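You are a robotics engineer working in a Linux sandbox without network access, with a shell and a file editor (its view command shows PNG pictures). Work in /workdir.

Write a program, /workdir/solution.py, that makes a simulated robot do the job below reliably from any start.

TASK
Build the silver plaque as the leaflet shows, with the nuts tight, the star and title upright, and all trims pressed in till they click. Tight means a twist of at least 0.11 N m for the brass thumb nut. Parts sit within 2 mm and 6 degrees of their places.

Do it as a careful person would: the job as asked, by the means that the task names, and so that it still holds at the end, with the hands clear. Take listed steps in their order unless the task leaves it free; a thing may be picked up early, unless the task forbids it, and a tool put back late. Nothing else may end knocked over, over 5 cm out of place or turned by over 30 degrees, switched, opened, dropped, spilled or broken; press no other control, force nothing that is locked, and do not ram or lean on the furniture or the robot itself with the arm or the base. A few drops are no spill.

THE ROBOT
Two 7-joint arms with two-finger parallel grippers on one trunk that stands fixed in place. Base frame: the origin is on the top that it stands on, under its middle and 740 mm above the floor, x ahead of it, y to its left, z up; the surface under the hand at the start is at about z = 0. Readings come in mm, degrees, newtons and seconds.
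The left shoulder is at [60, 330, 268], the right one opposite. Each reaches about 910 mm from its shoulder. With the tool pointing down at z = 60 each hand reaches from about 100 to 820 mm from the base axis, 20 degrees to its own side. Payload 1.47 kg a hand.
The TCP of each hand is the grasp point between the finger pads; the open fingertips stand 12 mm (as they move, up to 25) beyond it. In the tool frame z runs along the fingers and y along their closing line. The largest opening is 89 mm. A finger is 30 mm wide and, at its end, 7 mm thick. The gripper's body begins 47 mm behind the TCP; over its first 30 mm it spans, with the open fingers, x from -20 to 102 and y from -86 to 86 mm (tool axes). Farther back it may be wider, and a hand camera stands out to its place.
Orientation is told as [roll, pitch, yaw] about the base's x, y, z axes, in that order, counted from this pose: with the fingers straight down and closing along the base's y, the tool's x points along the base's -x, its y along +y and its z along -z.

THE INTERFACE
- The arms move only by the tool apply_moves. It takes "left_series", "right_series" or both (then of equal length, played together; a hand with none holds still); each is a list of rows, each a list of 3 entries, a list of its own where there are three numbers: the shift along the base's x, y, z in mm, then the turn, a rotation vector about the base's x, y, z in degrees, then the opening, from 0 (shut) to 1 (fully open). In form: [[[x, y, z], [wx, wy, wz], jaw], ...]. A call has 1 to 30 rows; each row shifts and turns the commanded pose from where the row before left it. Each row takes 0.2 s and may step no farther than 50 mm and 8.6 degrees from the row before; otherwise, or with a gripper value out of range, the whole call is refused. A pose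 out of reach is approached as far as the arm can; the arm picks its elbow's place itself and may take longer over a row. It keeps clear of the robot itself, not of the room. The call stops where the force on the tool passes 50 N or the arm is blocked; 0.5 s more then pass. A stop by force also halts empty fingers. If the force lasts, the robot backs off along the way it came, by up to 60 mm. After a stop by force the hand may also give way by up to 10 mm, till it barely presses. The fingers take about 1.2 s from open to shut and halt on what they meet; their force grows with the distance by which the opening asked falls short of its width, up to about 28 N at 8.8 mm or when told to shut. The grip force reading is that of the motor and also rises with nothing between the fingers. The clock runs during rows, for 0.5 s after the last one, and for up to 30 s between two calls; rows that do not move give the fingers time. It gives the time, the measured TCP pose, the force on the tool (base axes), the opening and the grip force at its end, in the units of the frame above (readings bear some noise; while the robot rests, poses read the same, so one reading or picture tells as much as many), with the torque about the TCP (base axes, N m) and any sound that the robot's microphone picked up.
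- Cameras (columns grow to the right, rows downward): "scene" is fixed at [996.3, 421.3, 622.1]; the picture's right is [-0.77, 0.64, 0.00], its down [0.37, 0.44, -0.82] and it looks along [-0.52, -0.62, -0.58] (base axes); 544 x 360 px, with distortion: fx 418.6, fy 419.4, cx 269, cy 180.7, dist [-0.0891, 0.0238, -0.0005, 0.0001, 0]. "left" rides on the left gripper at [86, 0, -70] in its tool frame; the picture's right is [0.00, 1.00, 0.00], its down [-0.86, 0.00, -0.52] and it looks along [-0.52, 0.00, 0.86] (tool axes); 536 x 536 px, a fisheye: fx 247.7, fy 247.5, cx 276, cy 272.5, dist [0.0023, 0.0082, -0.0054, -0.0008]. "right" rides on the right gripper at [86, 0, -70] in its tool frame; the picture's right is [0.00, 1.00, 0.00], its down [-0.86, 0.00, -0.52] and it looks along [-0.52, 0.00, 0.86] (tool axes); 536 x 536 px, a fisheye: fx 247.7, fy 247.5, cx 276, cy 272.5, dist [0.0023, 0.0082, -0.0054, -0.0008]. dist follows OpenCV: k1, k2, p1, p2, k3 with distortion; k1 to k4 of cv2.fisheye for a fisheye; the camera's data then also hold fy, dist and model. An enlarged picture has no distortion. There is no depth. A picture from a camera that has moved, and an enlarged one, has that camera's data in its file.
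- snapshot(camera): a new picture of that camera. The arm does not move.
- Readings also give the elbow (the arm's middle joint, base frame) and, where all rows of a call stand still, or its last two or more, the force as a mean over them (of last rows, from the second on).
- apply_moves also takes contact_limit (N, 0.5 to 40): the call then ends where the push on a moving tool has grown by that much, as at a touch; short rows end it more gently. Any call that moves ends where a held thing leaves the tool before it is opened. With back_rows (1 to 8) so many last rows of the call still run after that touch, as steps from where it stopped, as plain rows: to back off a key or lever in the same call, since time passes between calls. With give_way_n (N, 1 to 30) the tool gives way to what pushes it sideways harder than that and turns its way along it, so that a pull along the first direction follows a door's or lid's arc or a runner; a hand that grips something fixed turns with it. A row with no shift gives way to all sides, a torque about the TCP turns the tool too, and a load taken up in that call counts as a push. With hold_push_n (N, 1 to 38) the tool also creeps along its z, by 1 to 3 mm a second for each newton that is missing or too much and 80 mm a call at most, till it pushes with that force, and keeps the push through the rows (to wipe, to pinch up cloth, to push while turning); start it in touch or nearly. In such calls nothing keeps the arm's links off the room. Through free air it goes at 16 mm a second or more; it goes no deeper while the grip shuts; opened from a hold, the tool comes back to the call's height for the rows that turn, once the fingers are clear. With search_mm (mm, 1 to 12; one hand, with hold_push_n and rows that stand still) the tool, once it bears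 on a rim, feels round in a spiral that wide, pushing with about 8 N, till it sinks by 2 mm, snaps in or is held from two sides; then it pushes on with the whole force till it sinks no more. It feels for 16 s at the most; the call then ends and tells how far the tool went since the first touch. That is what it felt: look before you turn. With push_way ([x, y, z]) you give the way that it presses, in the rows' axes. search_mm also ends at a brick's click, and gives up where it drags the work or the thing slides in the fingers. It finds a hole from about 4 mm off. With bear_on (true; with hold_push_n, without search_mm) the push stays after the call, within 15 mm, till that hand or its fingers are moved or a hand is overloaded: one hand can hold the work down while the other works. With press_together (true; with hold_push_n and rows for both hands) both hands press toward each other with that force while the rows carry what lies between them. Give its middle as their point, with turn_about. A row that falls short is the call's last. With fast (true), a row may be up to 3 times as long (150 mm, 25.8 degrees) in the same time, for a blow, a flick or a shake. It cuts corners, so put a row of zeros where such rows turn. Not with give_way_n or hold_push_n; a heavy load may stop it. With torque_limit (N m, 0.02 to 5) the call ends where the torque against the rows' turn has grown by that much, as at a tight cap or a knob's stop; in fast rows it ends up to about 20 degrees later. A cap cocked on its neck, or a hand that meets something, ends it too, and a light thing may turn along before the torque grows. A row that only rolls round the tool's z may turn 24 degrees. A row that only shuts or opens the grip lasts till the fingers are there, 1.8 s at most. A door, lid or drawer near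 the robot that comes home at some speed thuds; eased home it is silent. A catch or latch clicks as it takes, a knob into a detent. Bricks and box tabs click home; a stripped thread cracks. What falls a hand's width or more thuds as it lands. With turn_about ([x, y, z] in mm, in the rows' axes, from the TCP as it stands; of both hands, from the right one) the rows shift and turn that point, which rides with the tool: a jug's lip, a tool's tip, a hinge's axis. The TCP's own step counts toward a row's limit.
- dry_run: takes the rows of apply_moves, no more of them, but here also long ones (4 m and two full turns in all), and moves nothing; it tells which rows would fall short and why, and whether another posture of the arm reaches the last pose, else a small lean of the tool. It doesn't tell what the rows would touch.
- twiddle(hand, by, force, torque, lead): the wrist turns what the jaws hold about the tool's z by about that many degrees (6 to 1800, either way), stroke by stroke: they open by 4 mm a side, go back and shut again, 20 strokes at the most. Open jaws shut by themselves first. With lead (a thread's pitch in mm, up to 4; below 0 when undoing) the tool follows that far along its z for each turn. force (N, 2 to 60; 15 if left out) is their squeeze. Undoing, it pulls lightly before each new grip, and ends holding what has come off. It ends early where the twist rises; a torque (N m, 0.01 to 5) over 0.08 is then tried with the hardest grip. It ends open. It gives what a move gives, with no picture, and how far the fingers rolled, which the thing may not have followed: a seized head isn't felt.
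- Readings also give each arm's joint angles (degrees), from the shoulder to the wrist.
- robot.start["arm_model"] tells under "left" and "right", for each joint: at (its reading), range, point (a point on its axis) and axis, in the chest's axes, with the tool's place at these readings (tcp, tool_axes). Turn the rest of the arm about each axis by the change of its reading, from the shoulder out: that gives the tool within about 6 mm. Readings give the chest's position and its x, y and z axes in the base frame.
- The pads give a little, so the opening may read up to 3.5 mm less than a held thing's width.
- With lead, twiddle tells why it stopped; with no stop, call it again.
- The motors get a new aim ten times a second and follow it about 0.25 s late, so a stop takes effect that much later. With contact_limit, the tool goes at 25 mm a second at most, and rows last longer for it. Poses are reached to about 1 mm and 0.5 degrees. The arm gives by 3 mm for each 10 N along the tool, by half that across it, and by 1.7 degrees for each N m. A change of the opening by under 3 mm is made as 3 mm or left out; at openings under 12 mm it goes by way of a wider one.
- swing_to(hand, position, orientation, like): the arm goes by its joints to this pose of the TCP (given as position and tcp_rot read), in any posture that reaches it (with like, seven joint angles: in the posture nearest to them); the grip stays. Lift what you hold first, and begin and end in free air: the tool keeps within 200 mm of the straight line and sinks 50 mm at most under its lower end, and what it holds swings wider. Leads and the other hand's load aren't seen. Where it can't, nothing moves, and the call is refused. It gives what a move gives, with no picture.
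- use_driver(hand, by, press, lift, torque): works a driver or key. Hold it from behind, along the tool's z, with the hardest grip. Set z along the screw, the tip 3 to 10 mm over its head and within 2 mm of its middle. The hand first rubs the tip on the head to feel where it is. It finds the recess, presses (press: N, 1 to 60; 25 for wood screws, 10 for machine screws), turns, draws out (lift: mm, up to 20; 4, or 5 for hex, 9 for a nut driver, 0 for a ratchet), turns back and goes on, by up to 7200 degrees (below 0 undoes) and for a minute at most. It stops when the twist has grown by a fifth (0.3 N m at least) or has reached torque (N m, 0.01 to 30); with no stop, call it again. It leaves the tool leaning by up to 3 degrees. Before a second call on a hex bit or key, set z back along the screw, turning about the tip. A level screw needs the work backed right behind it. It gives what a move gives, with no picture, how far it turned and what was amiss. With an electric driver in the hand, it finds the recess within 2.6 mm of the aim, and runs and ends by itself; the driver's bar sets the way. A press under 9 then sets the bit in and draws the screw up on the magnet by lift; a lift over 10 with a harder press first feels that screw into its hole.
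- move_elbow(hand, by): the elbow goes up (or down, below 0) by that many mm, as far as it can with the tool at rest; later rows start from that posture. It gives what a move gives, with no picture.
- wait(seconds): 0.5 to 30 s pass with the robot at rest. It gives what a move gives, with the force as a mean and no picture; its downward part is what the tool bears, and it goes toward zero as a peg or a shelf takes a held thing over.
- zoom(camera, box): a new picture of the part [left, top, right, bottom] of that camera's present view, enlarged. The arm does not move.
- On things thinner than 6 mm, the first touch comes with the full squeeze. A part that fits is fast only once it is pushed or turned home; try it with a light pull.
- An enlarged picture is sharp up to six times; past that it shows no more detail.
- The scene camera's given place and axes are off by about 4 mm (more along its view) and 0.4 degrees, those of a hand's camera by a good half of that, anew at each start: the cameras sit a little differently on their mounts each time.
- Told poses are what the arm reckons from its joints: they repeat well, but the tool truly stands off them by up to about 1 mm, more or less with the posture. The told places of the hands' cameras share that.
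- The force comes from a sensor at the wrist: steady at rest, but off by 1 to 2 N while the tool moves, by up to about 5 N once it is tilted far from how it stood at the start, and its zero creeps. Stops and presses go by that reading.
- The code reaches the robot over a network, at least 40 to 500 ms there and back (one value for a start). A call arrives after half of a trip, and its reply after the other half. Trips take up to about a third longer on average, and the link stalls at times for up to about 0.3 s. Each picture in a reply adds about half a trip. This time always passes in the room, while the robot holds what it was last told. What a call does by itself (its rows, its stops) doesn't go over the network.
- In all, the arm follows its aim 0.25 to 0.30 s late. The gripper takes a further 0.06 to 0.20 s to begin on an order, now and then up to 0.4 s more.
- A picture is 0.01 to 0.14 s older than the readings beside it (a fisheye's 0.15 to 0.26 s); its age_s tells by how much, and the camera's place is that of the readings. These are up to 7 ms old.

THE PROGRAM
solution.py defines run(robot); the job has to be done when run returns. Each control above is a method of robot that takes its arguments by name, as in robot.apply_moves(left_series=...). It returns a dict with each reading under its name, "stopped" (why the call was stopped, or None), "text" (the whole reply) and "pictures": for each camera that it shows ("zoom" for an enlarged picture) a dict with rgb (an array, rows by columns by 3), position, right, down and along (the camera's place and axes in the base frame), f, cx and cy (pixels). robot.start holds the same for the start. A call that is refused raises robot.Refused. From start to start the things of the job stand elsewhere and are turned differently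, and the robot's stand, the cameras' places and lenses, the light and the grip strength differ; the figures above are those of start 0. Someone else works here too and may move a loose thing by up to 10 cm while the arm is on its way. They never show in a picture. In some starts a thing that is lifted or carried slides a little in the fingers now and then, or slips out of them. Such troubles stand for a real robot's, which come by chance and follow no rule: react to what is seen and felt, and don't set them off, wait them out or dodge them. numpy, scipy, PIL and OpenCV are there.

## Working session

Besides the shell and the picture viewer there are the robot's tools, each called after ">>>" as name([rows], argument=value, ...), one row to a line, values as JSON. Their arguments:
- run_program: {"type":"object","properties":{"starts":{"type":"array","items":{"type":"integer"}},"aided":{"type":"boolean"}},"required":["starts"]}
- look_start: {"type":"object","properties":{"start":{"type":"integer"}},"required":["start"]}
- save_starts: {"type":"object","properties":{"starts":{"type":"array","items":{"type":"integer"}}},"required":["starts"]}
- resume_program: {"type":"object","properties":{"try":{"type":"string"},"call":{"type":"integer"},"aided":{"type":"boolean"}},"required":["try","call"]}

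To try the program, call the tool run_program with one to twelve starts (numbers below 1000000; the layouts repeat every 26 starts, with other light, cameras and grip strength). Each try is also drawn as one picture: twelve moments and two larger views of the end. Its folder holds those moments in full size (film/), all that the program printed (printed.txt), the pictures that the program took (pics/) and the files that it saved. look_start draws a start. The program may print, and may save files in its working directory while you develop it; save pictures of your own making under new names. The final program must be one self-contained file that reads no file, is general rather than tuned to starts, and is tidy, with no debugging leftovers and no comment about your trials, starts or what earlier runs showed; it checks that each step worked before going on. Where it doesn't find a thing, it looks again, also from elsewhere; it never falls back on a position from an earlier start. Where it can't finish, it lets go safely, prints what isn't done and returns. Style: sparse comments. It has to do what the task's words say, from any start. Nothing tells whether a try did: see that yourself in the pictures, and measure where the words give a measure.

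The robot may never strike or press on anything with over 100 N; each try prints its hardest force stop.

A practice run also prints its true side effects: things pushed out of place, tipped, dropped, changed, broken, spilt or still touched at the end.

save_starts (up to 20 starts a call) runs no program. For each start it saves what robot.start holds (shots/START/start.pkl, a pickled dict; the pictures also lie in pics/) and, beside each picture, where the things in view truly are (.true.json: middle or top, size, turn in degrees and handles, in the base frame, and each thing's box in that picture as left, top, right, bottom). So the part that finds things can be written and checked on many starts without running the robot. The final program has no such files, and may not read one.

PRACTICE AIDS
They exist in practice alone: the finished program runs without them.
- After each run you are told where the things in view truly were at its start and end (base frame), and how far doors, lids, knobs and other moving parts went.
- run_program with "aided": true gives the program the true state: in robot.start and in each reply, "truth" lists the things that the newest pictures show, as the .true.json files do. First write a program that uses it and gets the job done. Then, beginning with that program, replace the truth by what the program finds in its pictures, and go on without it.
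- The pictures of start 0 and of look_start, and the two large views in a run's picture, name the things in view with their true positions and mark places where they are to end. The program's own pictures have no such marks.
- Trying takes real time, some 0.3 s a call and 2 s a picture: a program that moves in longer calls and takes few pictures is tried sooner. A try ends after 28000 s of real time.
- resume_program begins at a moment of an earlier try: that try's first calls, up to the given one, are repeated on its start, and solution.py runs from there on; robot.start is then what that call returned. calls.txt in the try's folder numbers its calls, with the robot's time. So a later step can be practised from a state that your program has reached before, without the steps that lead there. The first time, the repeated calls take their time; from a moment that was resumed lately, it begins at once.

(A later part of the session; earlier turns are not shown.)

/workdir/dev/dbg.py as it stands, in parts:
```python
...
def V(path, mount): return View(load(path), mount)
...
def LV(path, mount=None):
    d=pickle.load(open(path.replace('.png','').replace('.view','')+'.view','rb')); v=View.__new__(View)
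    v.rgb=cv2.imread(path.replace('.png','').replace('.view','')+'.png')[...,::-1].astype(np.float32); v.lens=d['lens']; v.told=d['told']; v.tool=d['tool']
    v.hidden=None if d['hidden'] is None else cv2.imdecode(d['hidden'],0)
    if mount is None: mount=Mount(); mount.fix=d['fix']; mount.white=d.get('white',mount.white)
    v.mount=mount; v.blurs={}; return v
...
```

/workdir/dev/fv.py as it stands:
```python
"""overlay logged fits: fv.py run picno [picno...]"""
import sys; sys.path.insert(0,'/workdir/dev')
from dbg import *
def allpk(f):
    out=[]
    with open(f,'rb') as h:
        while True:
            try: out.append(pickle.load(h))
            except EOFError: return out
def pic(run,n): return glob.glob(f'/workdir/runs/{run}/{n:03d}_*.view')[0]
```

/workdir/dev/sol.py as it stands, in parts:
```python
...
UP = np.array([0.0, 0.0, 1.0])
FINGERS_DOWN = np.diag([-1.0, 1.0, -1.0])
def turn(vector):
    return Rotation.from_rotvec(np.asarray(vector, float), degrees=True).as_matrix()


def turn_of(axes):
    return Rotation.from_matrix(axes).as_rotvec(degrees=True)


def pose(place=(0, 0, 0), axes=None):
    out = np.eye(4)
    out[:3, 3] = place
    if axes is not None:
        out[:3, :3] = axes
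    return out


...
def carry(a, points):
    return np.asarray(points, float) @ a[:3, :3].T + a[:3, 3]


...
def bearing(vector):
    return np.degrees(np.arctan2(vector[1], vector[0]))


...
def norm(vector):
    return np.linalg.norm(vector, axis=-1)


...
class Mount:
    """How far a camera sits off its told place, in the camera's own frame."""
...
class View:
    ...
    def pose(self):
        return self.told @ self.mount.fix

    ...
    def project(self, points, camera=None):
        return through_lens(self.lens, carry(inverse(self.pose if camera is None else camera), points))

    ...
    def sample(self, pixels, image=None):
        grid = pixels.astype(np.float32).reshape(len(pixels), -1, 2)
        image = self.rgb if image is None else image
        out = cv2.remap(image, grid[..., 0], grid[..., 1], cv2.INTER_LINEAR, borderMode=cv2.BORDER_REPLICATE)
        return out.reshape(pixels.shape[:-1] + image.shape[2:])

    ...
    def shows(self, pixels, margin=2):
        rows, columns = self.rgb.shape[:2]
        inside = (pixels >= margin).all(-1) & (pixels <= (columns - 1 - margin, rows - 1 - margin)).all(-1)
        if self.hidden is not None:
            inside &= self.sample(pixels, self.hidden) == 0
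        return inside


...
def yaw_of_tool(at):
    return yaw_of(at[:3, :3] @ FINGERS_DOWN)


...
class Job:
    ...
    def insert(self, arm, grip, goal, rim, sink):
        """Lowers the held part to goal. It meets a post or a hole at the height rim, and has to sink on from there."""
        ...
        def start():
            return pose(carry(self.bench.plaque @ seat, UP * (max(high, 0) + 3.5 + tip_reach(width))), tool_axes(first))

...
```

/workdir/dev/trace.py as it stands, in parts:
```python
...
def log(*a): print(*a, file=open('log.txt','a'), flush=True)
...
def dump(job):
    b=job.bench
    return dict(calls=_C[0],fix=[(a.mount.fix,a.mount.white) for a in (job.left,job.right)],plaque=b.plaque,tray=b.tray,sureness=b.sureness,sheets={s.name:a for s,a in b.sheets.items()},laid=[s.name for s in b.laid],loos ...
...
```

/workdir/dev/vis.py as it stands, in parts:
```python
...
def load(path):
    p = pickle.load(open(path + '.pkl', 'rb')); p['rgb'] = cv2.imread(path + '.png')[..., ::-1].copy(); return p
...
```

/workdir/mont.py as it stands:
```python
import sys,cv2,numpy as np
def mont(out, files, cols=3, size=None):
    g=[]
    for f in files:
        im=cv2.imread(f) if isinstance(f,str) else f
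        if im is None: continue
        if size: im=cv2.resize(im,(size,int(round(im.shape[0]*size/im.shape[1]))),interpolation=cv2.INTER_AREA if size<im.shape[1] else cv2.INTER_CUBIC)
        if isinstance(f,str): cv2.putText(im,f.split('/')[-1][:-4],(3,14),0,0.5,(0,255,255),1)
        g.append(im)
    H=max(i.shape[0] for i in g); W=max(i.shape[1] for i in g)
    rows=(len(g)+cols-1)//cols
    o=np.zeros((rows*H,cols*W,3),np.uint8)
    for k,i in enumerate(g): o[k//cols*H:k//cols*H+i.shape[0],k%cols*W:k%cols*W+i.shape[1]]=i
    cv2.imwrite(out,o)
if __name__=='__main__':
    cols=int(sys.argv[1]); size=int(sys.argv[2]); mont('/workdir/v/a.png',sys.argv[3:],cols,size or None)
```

>>> resume_program(try="023_start42", call=128)

```text
start 42: the program crashed; ended at 235 s after 10 calls; force stops 0; side effects: pq nut3 is still touched; picture: runs/024_start42/film.png
truly, at the start (base frame, mm): plaque back middle [429.0, 61.0, 31.0], turned 96.0 degrees; brown window card middle [391.0, -205.0, 17.0], turned 90.0 degrees; black window card middle [549.0, -319.0, 17.0], turned 90.0 degrees; blue window card middle [391.0, -91.0, 17.0], turned 90.0 degrees; red window card middle [549.0, -205.0, 17.0], turned 90.0 degrees; silver window card middle [391.0, -319.0, 17.0], turned 90.0 degrees; mirror tile middle [549.0, -91.0, 16.0], turned 90.0 degrees; black collar middle [551.0, 166.0, 4.0], turned -94.0 degrees; black collar middle [572.0, 129.0, 4.0], turned 51.0 degrees; black collar middle [610.0, 237.0, 8.0], turned 100.0 degrees; black collar middle [581.0, 284.0, 10.0], turned -14.0 degrees; brass thumb nut middle [374.0, 223.0, 14.0], turned 149.0 degrees; brass thumb nut middle [418.0, 216.0, 14.0], turned 135.0 degrees; brass thumb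 nut middle [375.0, 293.0, 14.0], turned 101.0 degrees; brass thumb nut middle [576.0, 408.0, 9.0], turned 4.0 degrees; blue gem stud middle [476.0, 195.0, 14.0], turned 28.0 degrees
truly, at the end (base frame, mm): plaque back middle [429.0, 61.0, 31.0], turned 96.0 degrees; brown window card middle [391.0, -205.0, 17.0], turned 90.0 degrees; black window card middle [549.0, -319.0, 17.0], turned 90.0 degrees; blue window card middle [391.0, -91.0, 17.0], turned 90.0 degrees; red window card middle [549.0, -205.0, 17.0], turned 90.0 degrees; silver window card middle [391.0, -319.0, 17.0], turned 90.0 degrees; mirror tile middle [549.0, -91.0, 16.0], turned 90.0 degrees; black collar middle [551.0, 166.0, 4.0], turned -94.0 degrees; black collar middle [572.0, 129.0, 4.0], turned 51.0 degrees; black collar middle [610.0, 237.0, 8.0], turned 100.0 degrees; black collar middle [581.0, 284.0, 10.0], turned -14.0 degrees; brass thumb nut middle [374.0, 223.0, 14.0], turned 149.0 degrees; brass thumb nut middle [418.0, 216.0, 14.0], turned 135.0 degrees; brass thumb nut middle [375.0, 293.0, 14.0], turned 101.0 degrees; brass thumb nut middle [572.0, 368.0, 90.0], turned 172.0 degrees; blue gem stud middle [476.0, 195.0, 14.0], turned 28.0 degrees
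dict_keys(['stopped', 'text', 'time_s', 'left_position', 'left_tcp_rot', 'left_ft_force', 'left_ft_torque', 'left_finger_gap', 'left_finger_force', 'left_joint angles', 'left_elbow', 'right_position', 'right_tcp_rot', 'right_ft_force', 'right_ft_torque', 'right_finger_gap', 'right_finger_force', 'right_joint angles', 'right_elbow', "left joints allow a turn about the tool's z of", 'chest position', 'chest axes', 'pictures', 'arm_model'])
.8, 0.3, -0.9]
right_ft_torque: [0.04, 0.09, -0.32]
right_finger_gap: 88.8
right_finger_force: 0.0
right_joint angles: [-1.8, 14.4, -9.7, 131.0, 94.1, 114.8, -142.5]
right_elbow: [183.1, -343.1, 539.0]
chest position: [-0.1, 0.1, 268.0]
chest axes: [[1.0, 0.0, 0.0], [0.0, 1.0, 0.0], [0.0, 0.0, 1.0]] [-1.8, 14.4, -9.7, 131.0, 94.1, 114.8, -142.5]
scene [ 675.1  191.4 1038. ]
25 [-2.1, 26.1, -12.4, 102.2, 28.1, 69.5, -138.0] [234.9, 348.0, 508.9] ['the left upper arm leant on something, up to 15 N']
Traceback (most recent call last):
  File "solution.py", line 980, in ask
    reply = getattr(self.robot, name)(**arguments)
Refused: it found no way there; nothing moved

The above exception was the direct cause of the following exception:

Traceback (most recent call last):
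  File "solution.py", line 1962, in run
    swing(R,pose((700,-50,330),turn((0,0,25))@turn((110,0,0))@tool_axes(-90)))
    ~~~~~^^^^^^^^^^^^^^^^^^^^^^^^^^^^^^^^^^^^^^^^^^^^^^^^^^^^^^^^^^^^^^^^^^^^^
  File "solution.py", line 1952, in swing
    r=job.rig.call('swing_to',hand=arm.side,position=goal[:3,3].tolist(),orientation=rot.tolist(),**k); arm.aim=arm.at; print(r['text'][-300:],r[arm.side+'_joint angles'])
  File "solution.py", line 988, in call
    self.reading = self.ask(name, **arguments)
                   ~~~~~~~~^^^^^^^^^^^^^^^^^^^
  File "solution.py", line 1885, in _ask2
    r=_ask(self,name,**a); _C[0]+=1
  File "solution.py", line 982, in ask
    raise Trouble(f"{name} was refused: {refusal}") from refusal
<run_path>.Trouble: swing_to was refused: it found no way there; nothing moved
```

```bash
cd /workdir && ls runs/024_start42; python3 mont.py 3 640 runs/024_start42/001_*.png runs/024_start42/002_*.png runs/024_start42/scene.png; cat runs/024_start42/log.txt | cut -c1-400
```

```text
001_.png
001_.view
002_.png
002_.view
calls.txt
film
film.png
log.txt
pics
printed.txt
scene.png
solution.py
#1 231s r swing 0 [480.2, -150.3, 329.9] [-179.8, 69.9, 90.3] F [-0.8, 0.3, -0.9] Tz -0.32 gap 88.8 0.0 j7 -142.5 E [183, -343, 539]  
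   pic 001_
#3 234s l go 4 [571.5, 366.9, 113.3] [-0.2, 25.1, 70.0] F [-0.2, -0.5, -0.4] Tz -0.01 gap 17.2 16.5 j7 -138.0 E [235, 348, 509] ['the left upper arm leant on something, up to 15 N'] [-2.1, 26.1, -12.4, 102.2, 28.1, 69.5, -138.0]
   pic 002_
```

View /workdir/v/a.png

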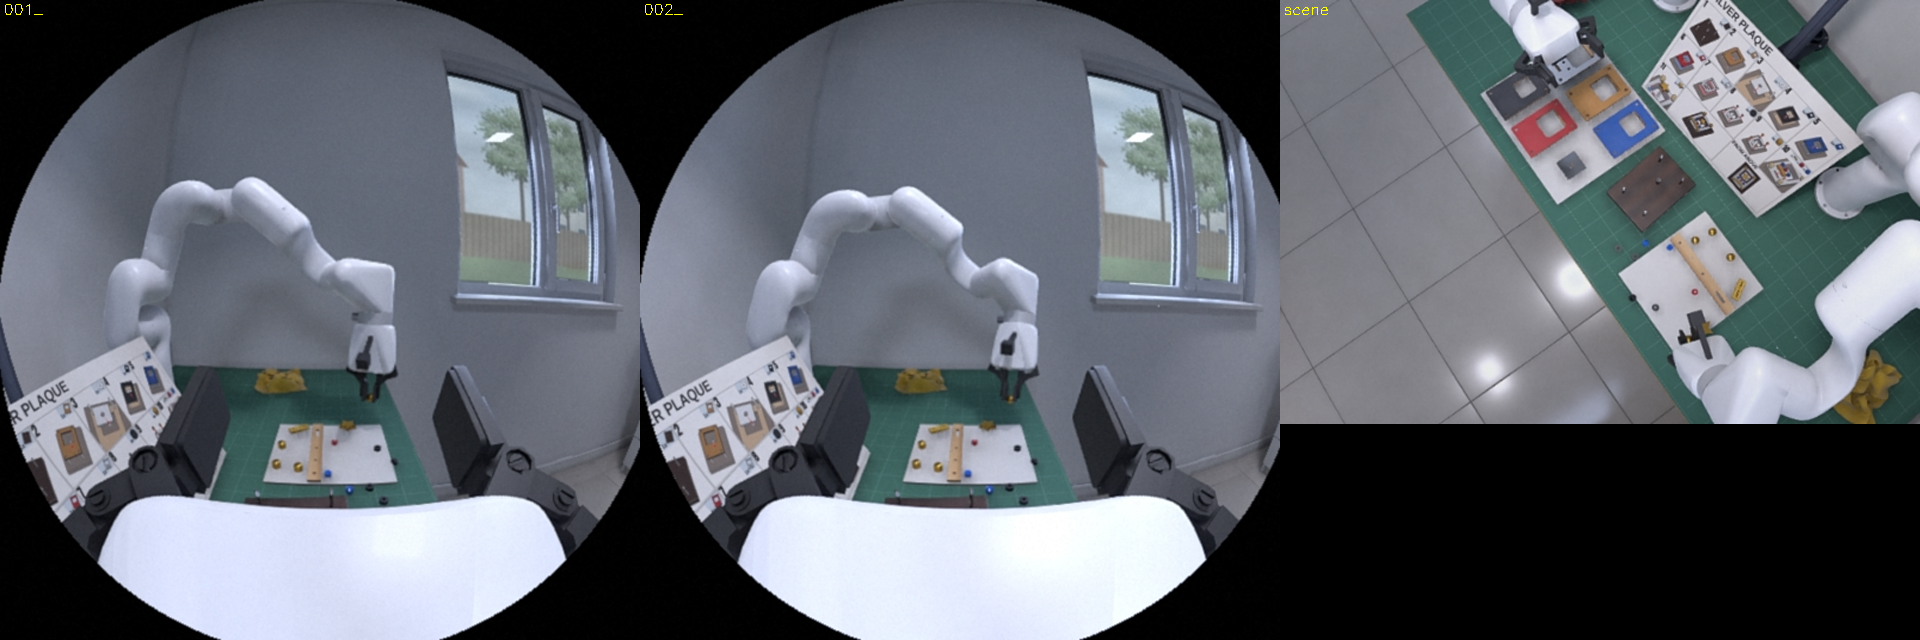

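```bash
cd /workdir && ls runs/024_start42/pics; python3 - <<'E'
import cv2,numpy as np
a=cv2.imread('/workdir/runs/024_start42/002_.png')[130:480,0:260]; b=cv2.imread('/workdir/runs/024_start42/scene.png')[0:230,300:544]
a=cv2.resize(a,None,fx=2.8,fy=2.8,interpolation=cv2.INTER_CUBIC); b=cv2.resize(b,None,fx=4,fy=4,interpolation=cv2.INTER_CUBIC)
im=np.zeros((980,a.shape[1]+b.shape[1],3),np.uint8); im[:a.shape[0],:a.shape[1]]=a; im[:b.shape[0],a.shape[1]:]=b; cv2.imwrite('/workdir/v/a.png',im); print(a.shape,b.shape)
E
```

```text
158_left.json
158_left.png
159_right.json
159_right.png
162_right.json
162_right.png
163_scene.json
163_scene.png
165_right.json
165_right.png
166_scene.json
166_scene.png
(980, 728, 3) (920, 976, 3)
```

View /workdir/v/a.png

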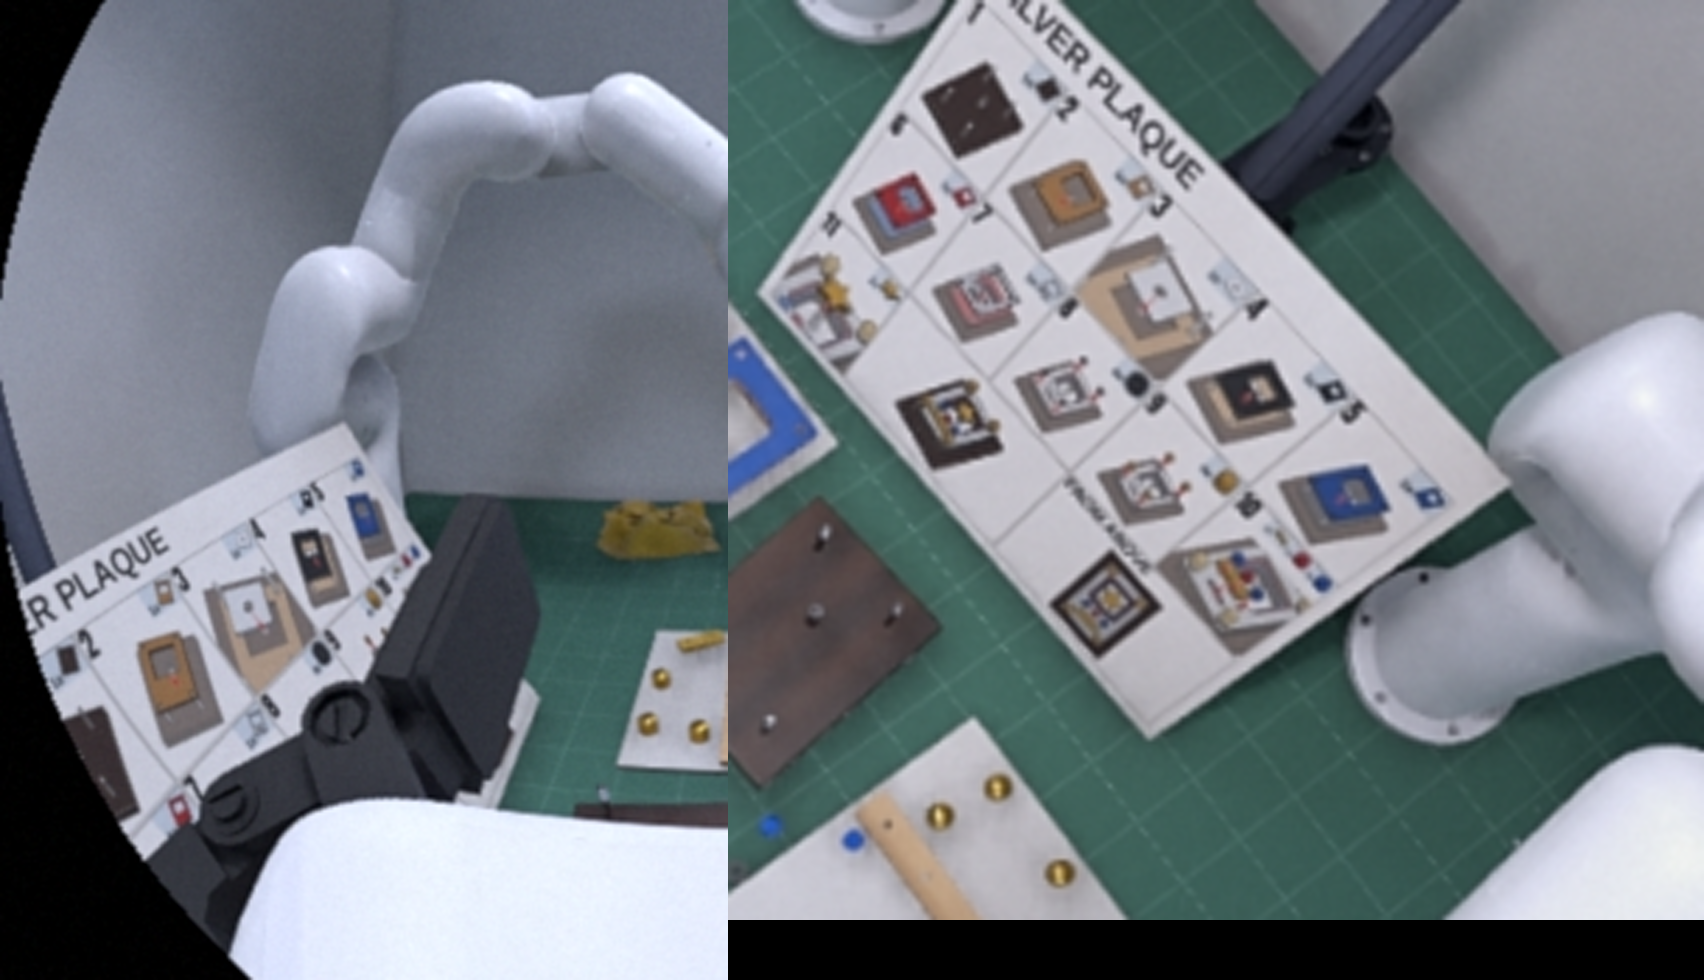

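```bash
cd /workdir && cat > /tmp/t3.py <<'E'
import sys; sys.path.insert(0,'/workdir/dev')
from fv import *
from scipy.optimize import least_squares
m=Mount()
a=V('/workdir/runs/024_start42/pics/165_right',m) if 0 else LV('/workdir/runs/024_start42/002_.view')
b=V('/workdir/runs/024_start42/pics/166_scene.png',m)
r=least_squares(lambda p: np.r_[a.project(p[None])[0]-(122.5,281),b.project(p[None])[0]-(495.2,120.9)],[100,200,250.]); print(r.x,r.fun)
for px in ((300+(1150-728)/4,740/4),(300+(757-728)/4,291/4)):
    r=least_squares(lambda p: b.project(np.r_[p,3][None])[0]-px,[100,200.]); print(r.x)
c=np.array([  0,0,0.])
import pickle
d=pickle.load(open('/workdir/shots/0/start.pkl','rb')); 
for s in ('left','right'):
    for j in d['arm_model'][s]['joints'][:4] if isinstance(d['arm_model'][s],dict) and 'joints' in d['arm_model'][s] else [d['arm_model'][s]]: print(s,j)
E
python3 /tmp/t3.py 2>&1 | cut -c1-600; ls shots | tr '\n' ' '; ls runs/023_start42/pics | head -3
```

```text
Traceback (most recent call last):
  File "/tmp/t3.py", line 6, in <module>
    b=V('/workdir/runs/024_start42/pics/166_scene.png',m)
  File "/workdir/dev/dbg.py", line 7, in V
    def V(path, mount): return View(load(path), mount)
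                                    ~~~~^^^^^^
  File "/workdir/dev/vis.py", line 3, in load
    p = pickle.load(open(path + '.pkl', 'rb')); p['rgb'] = cv2.imread(path + '.png')[..., ::-1].copy(); return p
                    ~~~~^^^^^^^^^^^^^^^^^^^^^
FileNotFoundError: [Errno 2] No such file or directory: '/workdir/runs/024_start42/pics/166_scene.png.pkl'
0 1 10 11 12 13 14 15 16 17 18 19 2 20 21 22 23 24 25 3 4 5 6 7 8 9 000_left.json
000_left.png
000_right.json
```

```bash
cd /workdir && cat runs/024_start42/pics/166_scene.json | tr -d '\n ' | cut -c1-500; echo; cat >> dev/fv.py <<'E'
import json
def JV(path):
    d=json.load(open(path.replace('.png','.json'))); d['rgb']=cv2.imread(path)[...,::-1].copy(); d.setdefault('model',None); return View(d,Mount())
E
sed -i "s#b=V('/workdir/runs/024_start42/pics/166_scene.png',m)#b=JV('/workdir/runs/024_start42/pics/166_scene.png')#" /tmp/t3.py; python3 /tmp/t3.py 2>&1 | cut -c1-700
```

```text
{"position":[675.1,191.4,1038.0],"right":[-0.8185,0.5745,0.0],"down":[0.5631,0.8023,-0.1983],"along":[-0.1139,-0.1623,-0.9801],"f":385.8,"cx":269.0,"cy":180.7,"fy":386.5,"dist":[-0.0891,0.0238,-0.0005,0.0001,0],"model":"radial","age_s":0.089}

[116.73 239.92 273.7 ] [-2.54 -1.08 -0.94  2.13]
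[253.25 246.45]
[ 278.49 -178.92]
left {'at': [39.83, -11.28, -0.72, 118.94, -0.14, 72.34, -140.82], 'range': [[-175.0, 175.0], [-116.0, 118.0], [-175.0, 175.0], [-3.0, 181.0], [-175.0, 175.0], [-95.0, 178.0], [-175.0, 175.0]], 'point': [[60.0, 330.0, 0.0], [60.0, 330.0, 0.0], [16.0, 366.7, 287.4], [55.9, 334.2, 297.6], [327.3, 113.4, 267.6], [327.3, 113.4, 267.6], [386.2, 65.4, 170.6]], 'axis': [[0.0, 0.0, -1.0], [0.6406, 0.7679, 0.0], [0.1502, -0.1253, -0.9807], [0.6311, 0.7757, -0.0025], [-0.7387, 0.6019, 0.3034], [0.6316, 0.7753, -0.0002], [0.0001, 0.0002, 1.0]], 'slides': [False, False, False, False, False, False, False], 'tcp': [386.2, 65.4, 20.8], 'tool_axes': [[-1.0, -0.0001, 0.0001], [-0.0001, 1.0, -0.0002], [-0.000
right {'at': [73.78, -43.84, -44.17, 131.06, -29.07, 84.31, -138.06], 'range': [[-175.0, 175.0], [-116.0, 118.0], [-175.0, 175.0], [-3.0, 181.0], [-175.0, 175.0], [-95.0, 178.0], [-175.0, 175.0]], 'point': [[60.0, -330.0, 0.0], [60.0, -330.0, 0.0], [3.3, -524.9, 211.4], [46.0, -509.0, 237.4], [329.8, -304.9, 270.9], [329.8, -304.9, 270.9], [386.4, -254.2, 173.9]], 'axis': [[0.0, 0.0, 1.0], [-0.9602, 0.2793, 0.0], [-0.1935, -0.6651, 0.7212], [-0.5483, 0.6829, 0.4827], [0.7405, 0.6647, -0.0991], [-0.668, 0.7442, -0.0009], [0.0006, -0.0007, -1.0]], 'slides': [False, False, False, False, False, False, False], 'tcp': [386.5, -254.3, 24.1], 'tool_axes': [[-1.0, 0.0004, -0.0006], [0.0004, 1.0, -0.0
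```

```bash
cd /workdir && cat > /tmp/t4.py <<'E'
import sys; sys.path.insert(0,'/workdir/dev')
from fv import *
from scipy.optimize import least_squares
b=JV('/workdir/runs/024_start42/pics/163_scene.png')
P0,P1,T=np.array([278.5,-178.9,3]),np.array([253.3,246.5,3]),np.array([116.7,239.9,273.7])
u=(P1-P0)/norm(P1-P0); v=T-P1; v-=u*(v@u); H=norm(v); v/=H; W=norm(P1-P0); print(W,H,np.degrees(np.arccos(v[2])))
plane=pose((P0+P1)/2,np.column_stack([u,v,np.cross(u,v)]))
def flatview(view,at,m=60,c=1.2):
    X,Y=np.meshgrid(np.arange(-W/2-m,W/2+m,c),np.arange(-m,H+m,c)); P=carry(at,np.dstack([X,Y,0*X])); px=view.project(P)
    return cv2.cvtColor((view.sample(px)*view.shows(px,0)[...,None]).astype(np.uint8),cv2.COLOR_RGB2GRAY),px,np.dstack([X,Y,0*X])
s=cv2.SIFT_create(contrastThreshold=0.02)
g,_,L=flatview(b,plane,0); k0,d0=s.detectAndCompute(g,None)
for f in [f'/workdir/runs/023_start{i}/pics/000_scene.png' for i in range(39,51)]+[f'/workdir/runs/019_start{i}/pics/000_scene.png' for i in (26,27,28,29,32,34,36,38)]+[glob.glob(f'/workdir/shots/{i}/pics/*scene.png')[0] for i in (3,4,5,7,9,11,16,21)]:
    w=JV(f); g,px,_=flatview(w,pose(plane[:3,3]*(1,0,1),plane[:3,:3]),120); k,d=s.detectAndCompute(g,None)
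    M=[a for a,c in cv2.BFMatcher().knnMatch(d0,d,2) if a.distance<0.8*c.distance]
    if len(M)<6: print(f,len(M)); continue
    A=np.float32([k0[m.queryIdx].pt for m in M]); B=np.float32([k[m.trainIdx].pt for m in M]); _,ok=cv2.estimateAffine2D(A,B,ransacReprojThreshold=5); ok=ok[:,0]>0
    X=L[A[ok,1].astype(int),A[ok,0].astype(int)]; U=px[B[ok,1].astype(int),B[ok,0].astype(int)]
    mk=lambda p: pose(plane[:3,3]+(p[0],p[1],0),turn(UP*p[2])@plane[:3,:3])
    r=least_squares(lambda p:(w.project(carry(mk(p),X))-U).ravel(),[0,0,0.],loss='soft_l1')
    at=mk(r.x); print(f.split('/')[3],ok.sum(),'rms %.1f'%np.std(r.fun),'top',carry(at,np.array([[W/2,H,0],[-W/2,H,0]]))[:,:2].round().tolist(),'foot',carry(at,np.array([[W/2,0,0],[-W/2,0,0]]))[:,:2].round().tolist())
E
python3 /tmp/t4.py
```

```text
426.14574971481295 303.28104431002953 26.801826448870898
023_start39 199 rms 1.0 top [[164.0, 271.0], [169.0, -156.0]] foot [[301.0, 272.0], [306.0, -154.0]]
023_start40 172 rms 0.3 top [[173.0, 157.0], [138.0, -268.0]] foot [[309.0, 146.0], [275.0, -279.0]]
023_start41 216 rms 0.5 top [[147.0, 206.0], [134.0, -220.0]] foot [[284.0, 202.0], [271.0, -224.0]]
023_start42 432 rms 0.2 top [[117.0, 238.0], [142.0, -187.0]] foot [[253.0, 247.0], [279.0, -179.0]]
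023_start43 101 rms 0.4 top [[151.0, 185.0], [122.0, -240.0]] foot [[287.0, 176.0], [259.0, -249.0]]
023_start44 171 rms 0.6 top [[166.0, 213.0], [109.0, -209.0]] foot [[301.0, 195.0], [244.0, -227.0]]
023_start45 184 rms 0.8 top [[166.0, 212.0], [139.0, -213.0]] foot [[302.0, 204.0], [276.0, -222.0]]
023_start46 207 rms 0.5 top [[131.0, 200.0], [149.0, -226.0]] foot [[268.0, 205.0], [285.0, -221.0]]
023_start47 178 rms 0.7 top [[146.0, 257.0], [137.0, -169.0]] foot [[283.0, 254.0], [274.0, -172.0]]
023_start48 253 rms 0.4 top [[116.0, 250.0], [131.0, -176.0]] foot [[253.0, 254.0], [267.0, -171.0]]
023_start49 213 rms 0.7 top [[132.0, 247.0], [119.0, -179.0]] foot [[268.0, 243.0], [255.0, -183.0]]
023_start50 117 rms 0.4 top [[147.0, 232.0], [114.0, -193.0]] foot [[283.0, 222.0], [251.0, -203.0]]
019_start26 139 rms 0.7 top [[127.0, 186.0], [129.0, -240.0]] foot [[263.0, 186.0], [265.0, -240.0]]
019_start27 95 rms 0.6 top [[158.0, 241.0], [141.0, -185.0]] foot [[294.0, 235.0], [278.0, -191.0]]
019_start28 171 rms 0.7 top [[133.0, 214.0], [139.0, -212.0]] foot [[270.0, 216.0], [275.0, -210.0]]
019_start29 195 rms 0.6 top [[147.0, 244.0], [122.0, -181.0]] foot [[284.0, 236.0], [259.0, -189.0]]
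019_start32 195 rms 0.5 top [[126.0, 224.0], [127.0, -202.0]] foot [[262.0, 224.0], [263.0, -202.0]]
019_start34 121 rms 0.5 top [[143.0, 191.0], [145.0, -235.0]] foot [[280.0, 191.0], [282.0, -235.0]]
019_start36 253 rms 0.4 top [[169.0, 261.0], [146.0, -165.0]] foot [[305.0, 254.0], [283.0, -172.0]]
019_start38 147 rms 0.6 top [[153.0, 254.0], [121.0, -171.0]] foot [[289.0, 244.0], [257.0, -181.0]]
3 199 rms 0.4 top [[146.0, 252.0], [117.0, -173.0]] foot [[282.0, 243.0], [253.0, -183.0]]
4 232 rms 0.8 top [[157.0, 187.0], [158.0, -239.0]] foot [[294.0, 188.0], [295.0, -238.0]]
5 195 rms 0.8 top [[177.0, 188.0], [133.0, -236.0]] foot [[313.0, 174.0], [269.0, -250.0]]
7 205 rms 0.6 top [[156.0, 180.0], [150.0, -246.0]] foot [[293.0, 178.0], [286.0, -248.0]]
9 220 rms 0.8 top [[168.0, 254.0], [150.0, -172.0]] foot [[305.0, 248.0], [287.0, -177.0]]
11 204 rms 1.7 top [[169.0, 231.0], [157.0, -195.0]] foot [[306.0, 227.0], [294.0, -199.0]]
16 243 rms 1.0 top [[144.0, 283.0], [156.0, -143.0]] foot [[281.0, 287.0], [293.0, -139.0]]
21 211 rms 0.4 top [[135.0, 253.0], [131.0, -173.0]] foot [[272.0, 251.0], [268.0, -175.0]]
```

```bash
cd /workdir && cat > dev/kin.py <<'E'
import sys; sys.path.insert(0,'/workdir/dev')
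from fv import *
import re
from scipy.optimize import least_squares
_d=pickle.load(open('/workdir/shots/0/start.pkl','rb')); AM=_d['arm_model']
def frames(side,q):
    m=AM[side]; T=np.eye(4); out=[]
    for a,p,x,v in zip(m['at'],m['point'],m['axis'],q):
        p=np.array(p)+(0,0,268); x=np.array(x)/norm(np.array(x)); R=turn(x*(v-a)); out.append((carry(T,p),T[:3,:3]@x)); T=T@pose(p-R@p,R)
    return out,T@pose(np.array(m['tcp'])+(0,0,268),np.array(m['tool_axes']).T)
def jac(side,q):
    f,T=frames(side,q); return np.array([np.r_[np.cross(x,T[:3,3]-p)/1000,x] for p,x in f]).T,T,f[3][0]
def solve(side,T,E,j7,q0):
    def res(q):
        f,A=frames(side,q); return np.r_[A[:3,3]-T[:3,3],4*turn_of(A[:3,:3]@T[:3,:3].T),f[3][0]-E,3*(q[6]-j7)]
    r=least_squares(res,q0,max_nfev=30); return r.x,np.abs(r.fun).max()
def parse(run):
    for l in open(f'/workdir/runs/{run}/log.txt'):
        m=re.match(r'#(\d+) \S+ (\w) (\S*) (\d+) (\[.*?\]) (\[.*?\]).* j7 (\S+) E (\[.*?\])',l)
        if m: yield int(m[1]),{'l':'left','r':'right'}[m[2]],m[3],pose(eval(m[5]),Rotation.from_euler('xyz',eval(m[6]),degrees=True).as_matrix()@FINGERS_DOWN),float(m[7]),np.array(eval(m[8]),float),'leant' in l
E
cat > /tmp/t5.py <<'E'
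import sys; sys.path.insert(0,'/workdir/dev')
from kin import *
rows=[]
for run in ('023_start42','023_start49'):
  for n,side,w,T,j7,E,lt in parse(run):
    if not w.startswith(('go','screw','start_nut')): continue
    q,e=solve(side,T,E,j7,[10,20,0,110,0,50,j7])
    if e<4: rows.append((run,n,side,w,T,q,lt))
pickle.dump(rows,open('/tmp/q.pkl','wb'))
for run,n,side,w,T,q,lt in rows:
    if run.endswith('49') and (side=='left' and (n<75 or 548<n<580)): print(n,w[:26],T[:3,3].round(),'yaw %.0f'%(yaw_of_tool(T)%360),'b %.0f'%bearing(T[:3,3]-(60,330,0)),q.round(),'LEANT'*lt)
E
python3 /tmp/t5.py
```

```text
5 go<travel<look_from [390. -58. 134.] yaw 90 b -50 [ 61.  14. -12. 116.   4.  51. -43.] 
7 go<travel<look_from [426. -65. 130.] yaw 65 b -47 [ 59.  19. -13. 109.   5.  52. -72.] 
9 go<travel<look_from [ 389. -144.  150.] yaw 65 b -55 [ 63.  25.  -9.  98.   4.  58. -63.] 
11 go<travel<look_from [ 389. -143.  150.] yaw 150 b -55 [ 74.  26. -22.  98.  11.  59.  18.] 
13 go<travel<look_from [ 390. -143.  150.] yaw 235 b -55 [ 87.  30. -38.  97.  21.  61.  97.] 
15 go<travel<look_from [ 359. -224.  129.] yaw 250 b -62 [ 87.  42. -36.  81.  25.  65. 117.] 
18 go<travel<look_from [ 506. -202.  136.] yaw 90 b -50 [ 53.  54.  -5.  52.   4.  75. -42.] 
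21 go<travel<look_from [ 401. -169.  136.] yaw 90 b -56 [ 61.  31.  -7.  91.   4.  59. -37.] 
23 go<travel<look_from [470. 387. 270.] yaw 90 b 8 [ 34. -16. -38. 123. -10.  70. -89.] 
25 go<travel<look_from [470. 136. 270.] yaw 90 b -25 [ 45.  -5. -19. 115.  -2.  70. -63.] 
27 go<travel<look_from [462. 102. 134.] yaw 90 b -30 [ 44.   6. -14. 127.   2.  48. -62.] 
29 go<travel<look_from [401. 147. 230.] yaw 180 b -28 [ 44. -17. -15. 133.  -5.  63.  32.] 
31 go<travel<look_from [560. 147. 231.] yaw 180 b -20 [ 38.  12. -20. 102.   5.  66.  17.] 
33 go<travel<look_from [560. 327. 230.] yaw 180 b -0 [ 26.   6. -26. 110.   3.  64.  -2.] 
35 go<travel<look_from [400. 327. 230.] yaw 180 b -0 [ 28. -28. -24. 141. -12.  66.  11.] 
37 go<travel<look_from [391. 303. 111.] yaw 245 b -5 [ 17. -16. -13. 154.  -5.  42.  74.] 
39 go<travel<look_from [391. 303. 112.] yaw 160 b -5 [ 30. -17. -26. 154. -11.  42.  -7.] 
41 go<travel<look_from [391. 303. 112.] yaw 70 b -5 [ 45. -20. -42. 154. -20.  43. -90.] 
43 go<travel<look_from [488. 288. 112.] yaw 70 b -6 [  52.    4.  -46.  135.    4.   43. -107.] 
45 go<travel<look_from [489. 289. 112.] yaw 160 b -5 [ 54.   4. -48. 135.   4.  43. -18.] 
47 go<travel<look_from [489. 289. 112.] yaw 245 b -5 [ 64.   5. -59. 135.   6.  43.  66.] 
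49 go<travel<look_from [509. 332. 112.] yaw 245 b 0 [ 59.  11. -60. 131.  14.  44.  54.] 
51 go<travel<look_from [509. 332. 112.] yaw 160 b 0 [ 46.   8. -47. 131.   8.  44. -26.] 
53 go<travel<look_from [509. 332. 112.] yaw 70 b 0 [  34.    7.  -34.  131.    6.   44. -115.] 
55 go<travel<look_from [507. 389. 112.] yaw 70 b 8 [  34.    8.  -42.  130.    8.   44. -124.] 
57 go<travel<look_from [507. 389. 112.] yaw 160 b 8 [ 44.  10. -52. 130.  11.  44. -36.] 
59 go<travel<look_from [506. 389. 112.] yaw 245 b 8 [ 57.  14. -65. 130.  18.  45.  44.] 
61 go<travel<look_from [535. 241. 112.] yaw 245 b -11 [ 66.  21. -58. 122.  24.  49.  58.] 
63 go<travel<look_from [536. 242. 112.] yaw 160 b -10 [ 52.  15. -43. 123.  14.  46. -20.] 
65 go<travel<look_from [535. 242. 111.] yaw 70 b -10 [  40.   13.  -30.  123.    9.   45. -106.] 
67 go<travel<look_from [545. 156. 112.] yaw 70 b -20 [ 43.  18. -25. 116.  11.  48. -98.] 
69 go<travel<look_from [545. 156. 112.] yaw 160 b -20 [ 58.  22. -42. 115.  19.  50. -14.] 
71 go<travel<look_from [546. 157. 112.] yaw 245 b -20 [ 72.  29. -57. 114.  31.  54.  64.] 
73 go<travel<look_from [511. 156. 112.] yaw 245 b -21 [ 79.  23. -61. 122.  27.  50.  67.] 
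550 go<travel<look_from [462. 104. 136.] yaw 90 b -29 [ 16.   5.  14. 127.  -2.  48. -59.] 
552 go<travel<bring [518.  54. 110.] yaw 215 b -31 [ 30.  20.   1. 111.  -1.  49.  66.] 
555 go<insert<bring [518.  54.  94.] yaw 215 b -31 [ 30.  22.   1. 112.  -1.  47.  66.] 
557 start_nut<put_nut [518.  54.  88.] yaw 23 b -31 [   0.   26.   34.  111.  -20.   48. -113.] LEANT
560 go<travel<touch [518.  54. 112.] yaw 248 b -31 [ 31.  20.  -0. 111.  -0.  48.  99.] 
561 go<travel<touch [518.  54. 110.] yaw 264 b -31 [ 34.  20.  -3. 111.   1.  48. 115.] 
564 go<travel<screw_down [518.  55. 103.] yaw 264 b -31 [ 34.  21.  -3. 112.   1.  47. 114.] 
569 screw_down<put_nut [517.  54.  86.] yaw 264 b -31 [ 34.  22.  -4. 112.   2.  45. 114.] LEANT
570 screw_down<put_nut [517.  54.  85.] yaw 264 b -31 [ 34.  23.  -3. 112.   1.  45. 115.] 
571 screw_down<put_nut [518.  54.  85.] yaw 264 b -31 [ 34.  23.  -3. 112.   2.  45. 114.] 
572 screw_down<put_nut [518.  54.  84.] yaw 264 b -31 [ 34.  23.  -3. 112.   2.  45. 114.] 
573 screw_down<put_nut [518.  54.  83.] yaw 264 b -31 [ 34.  23.  -3. 112.   2.  45. 114.] 
574 screw_down<put_nut [517.  54.  82.] yaw 264 b -31 [ 34.  23.  -3. 112.   2.  45. 114.] LEANT
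575 screw_down<put_nut [518.  54.  82.] yaw 264 b -31 [ 34.  23.  -3. 112.   2.  45. 114.] 
576 screw_down<put_nut [517.  53.  81.] yaw 210 b -31 [ 26.  23.   5. 112.  -3.  45.  64.] 
578 go<screw_down<put_nut [517.  55.  83.] yaw 264 b -31 [ 34.  23.  -3. 113.   2.  45. 114.] 
```

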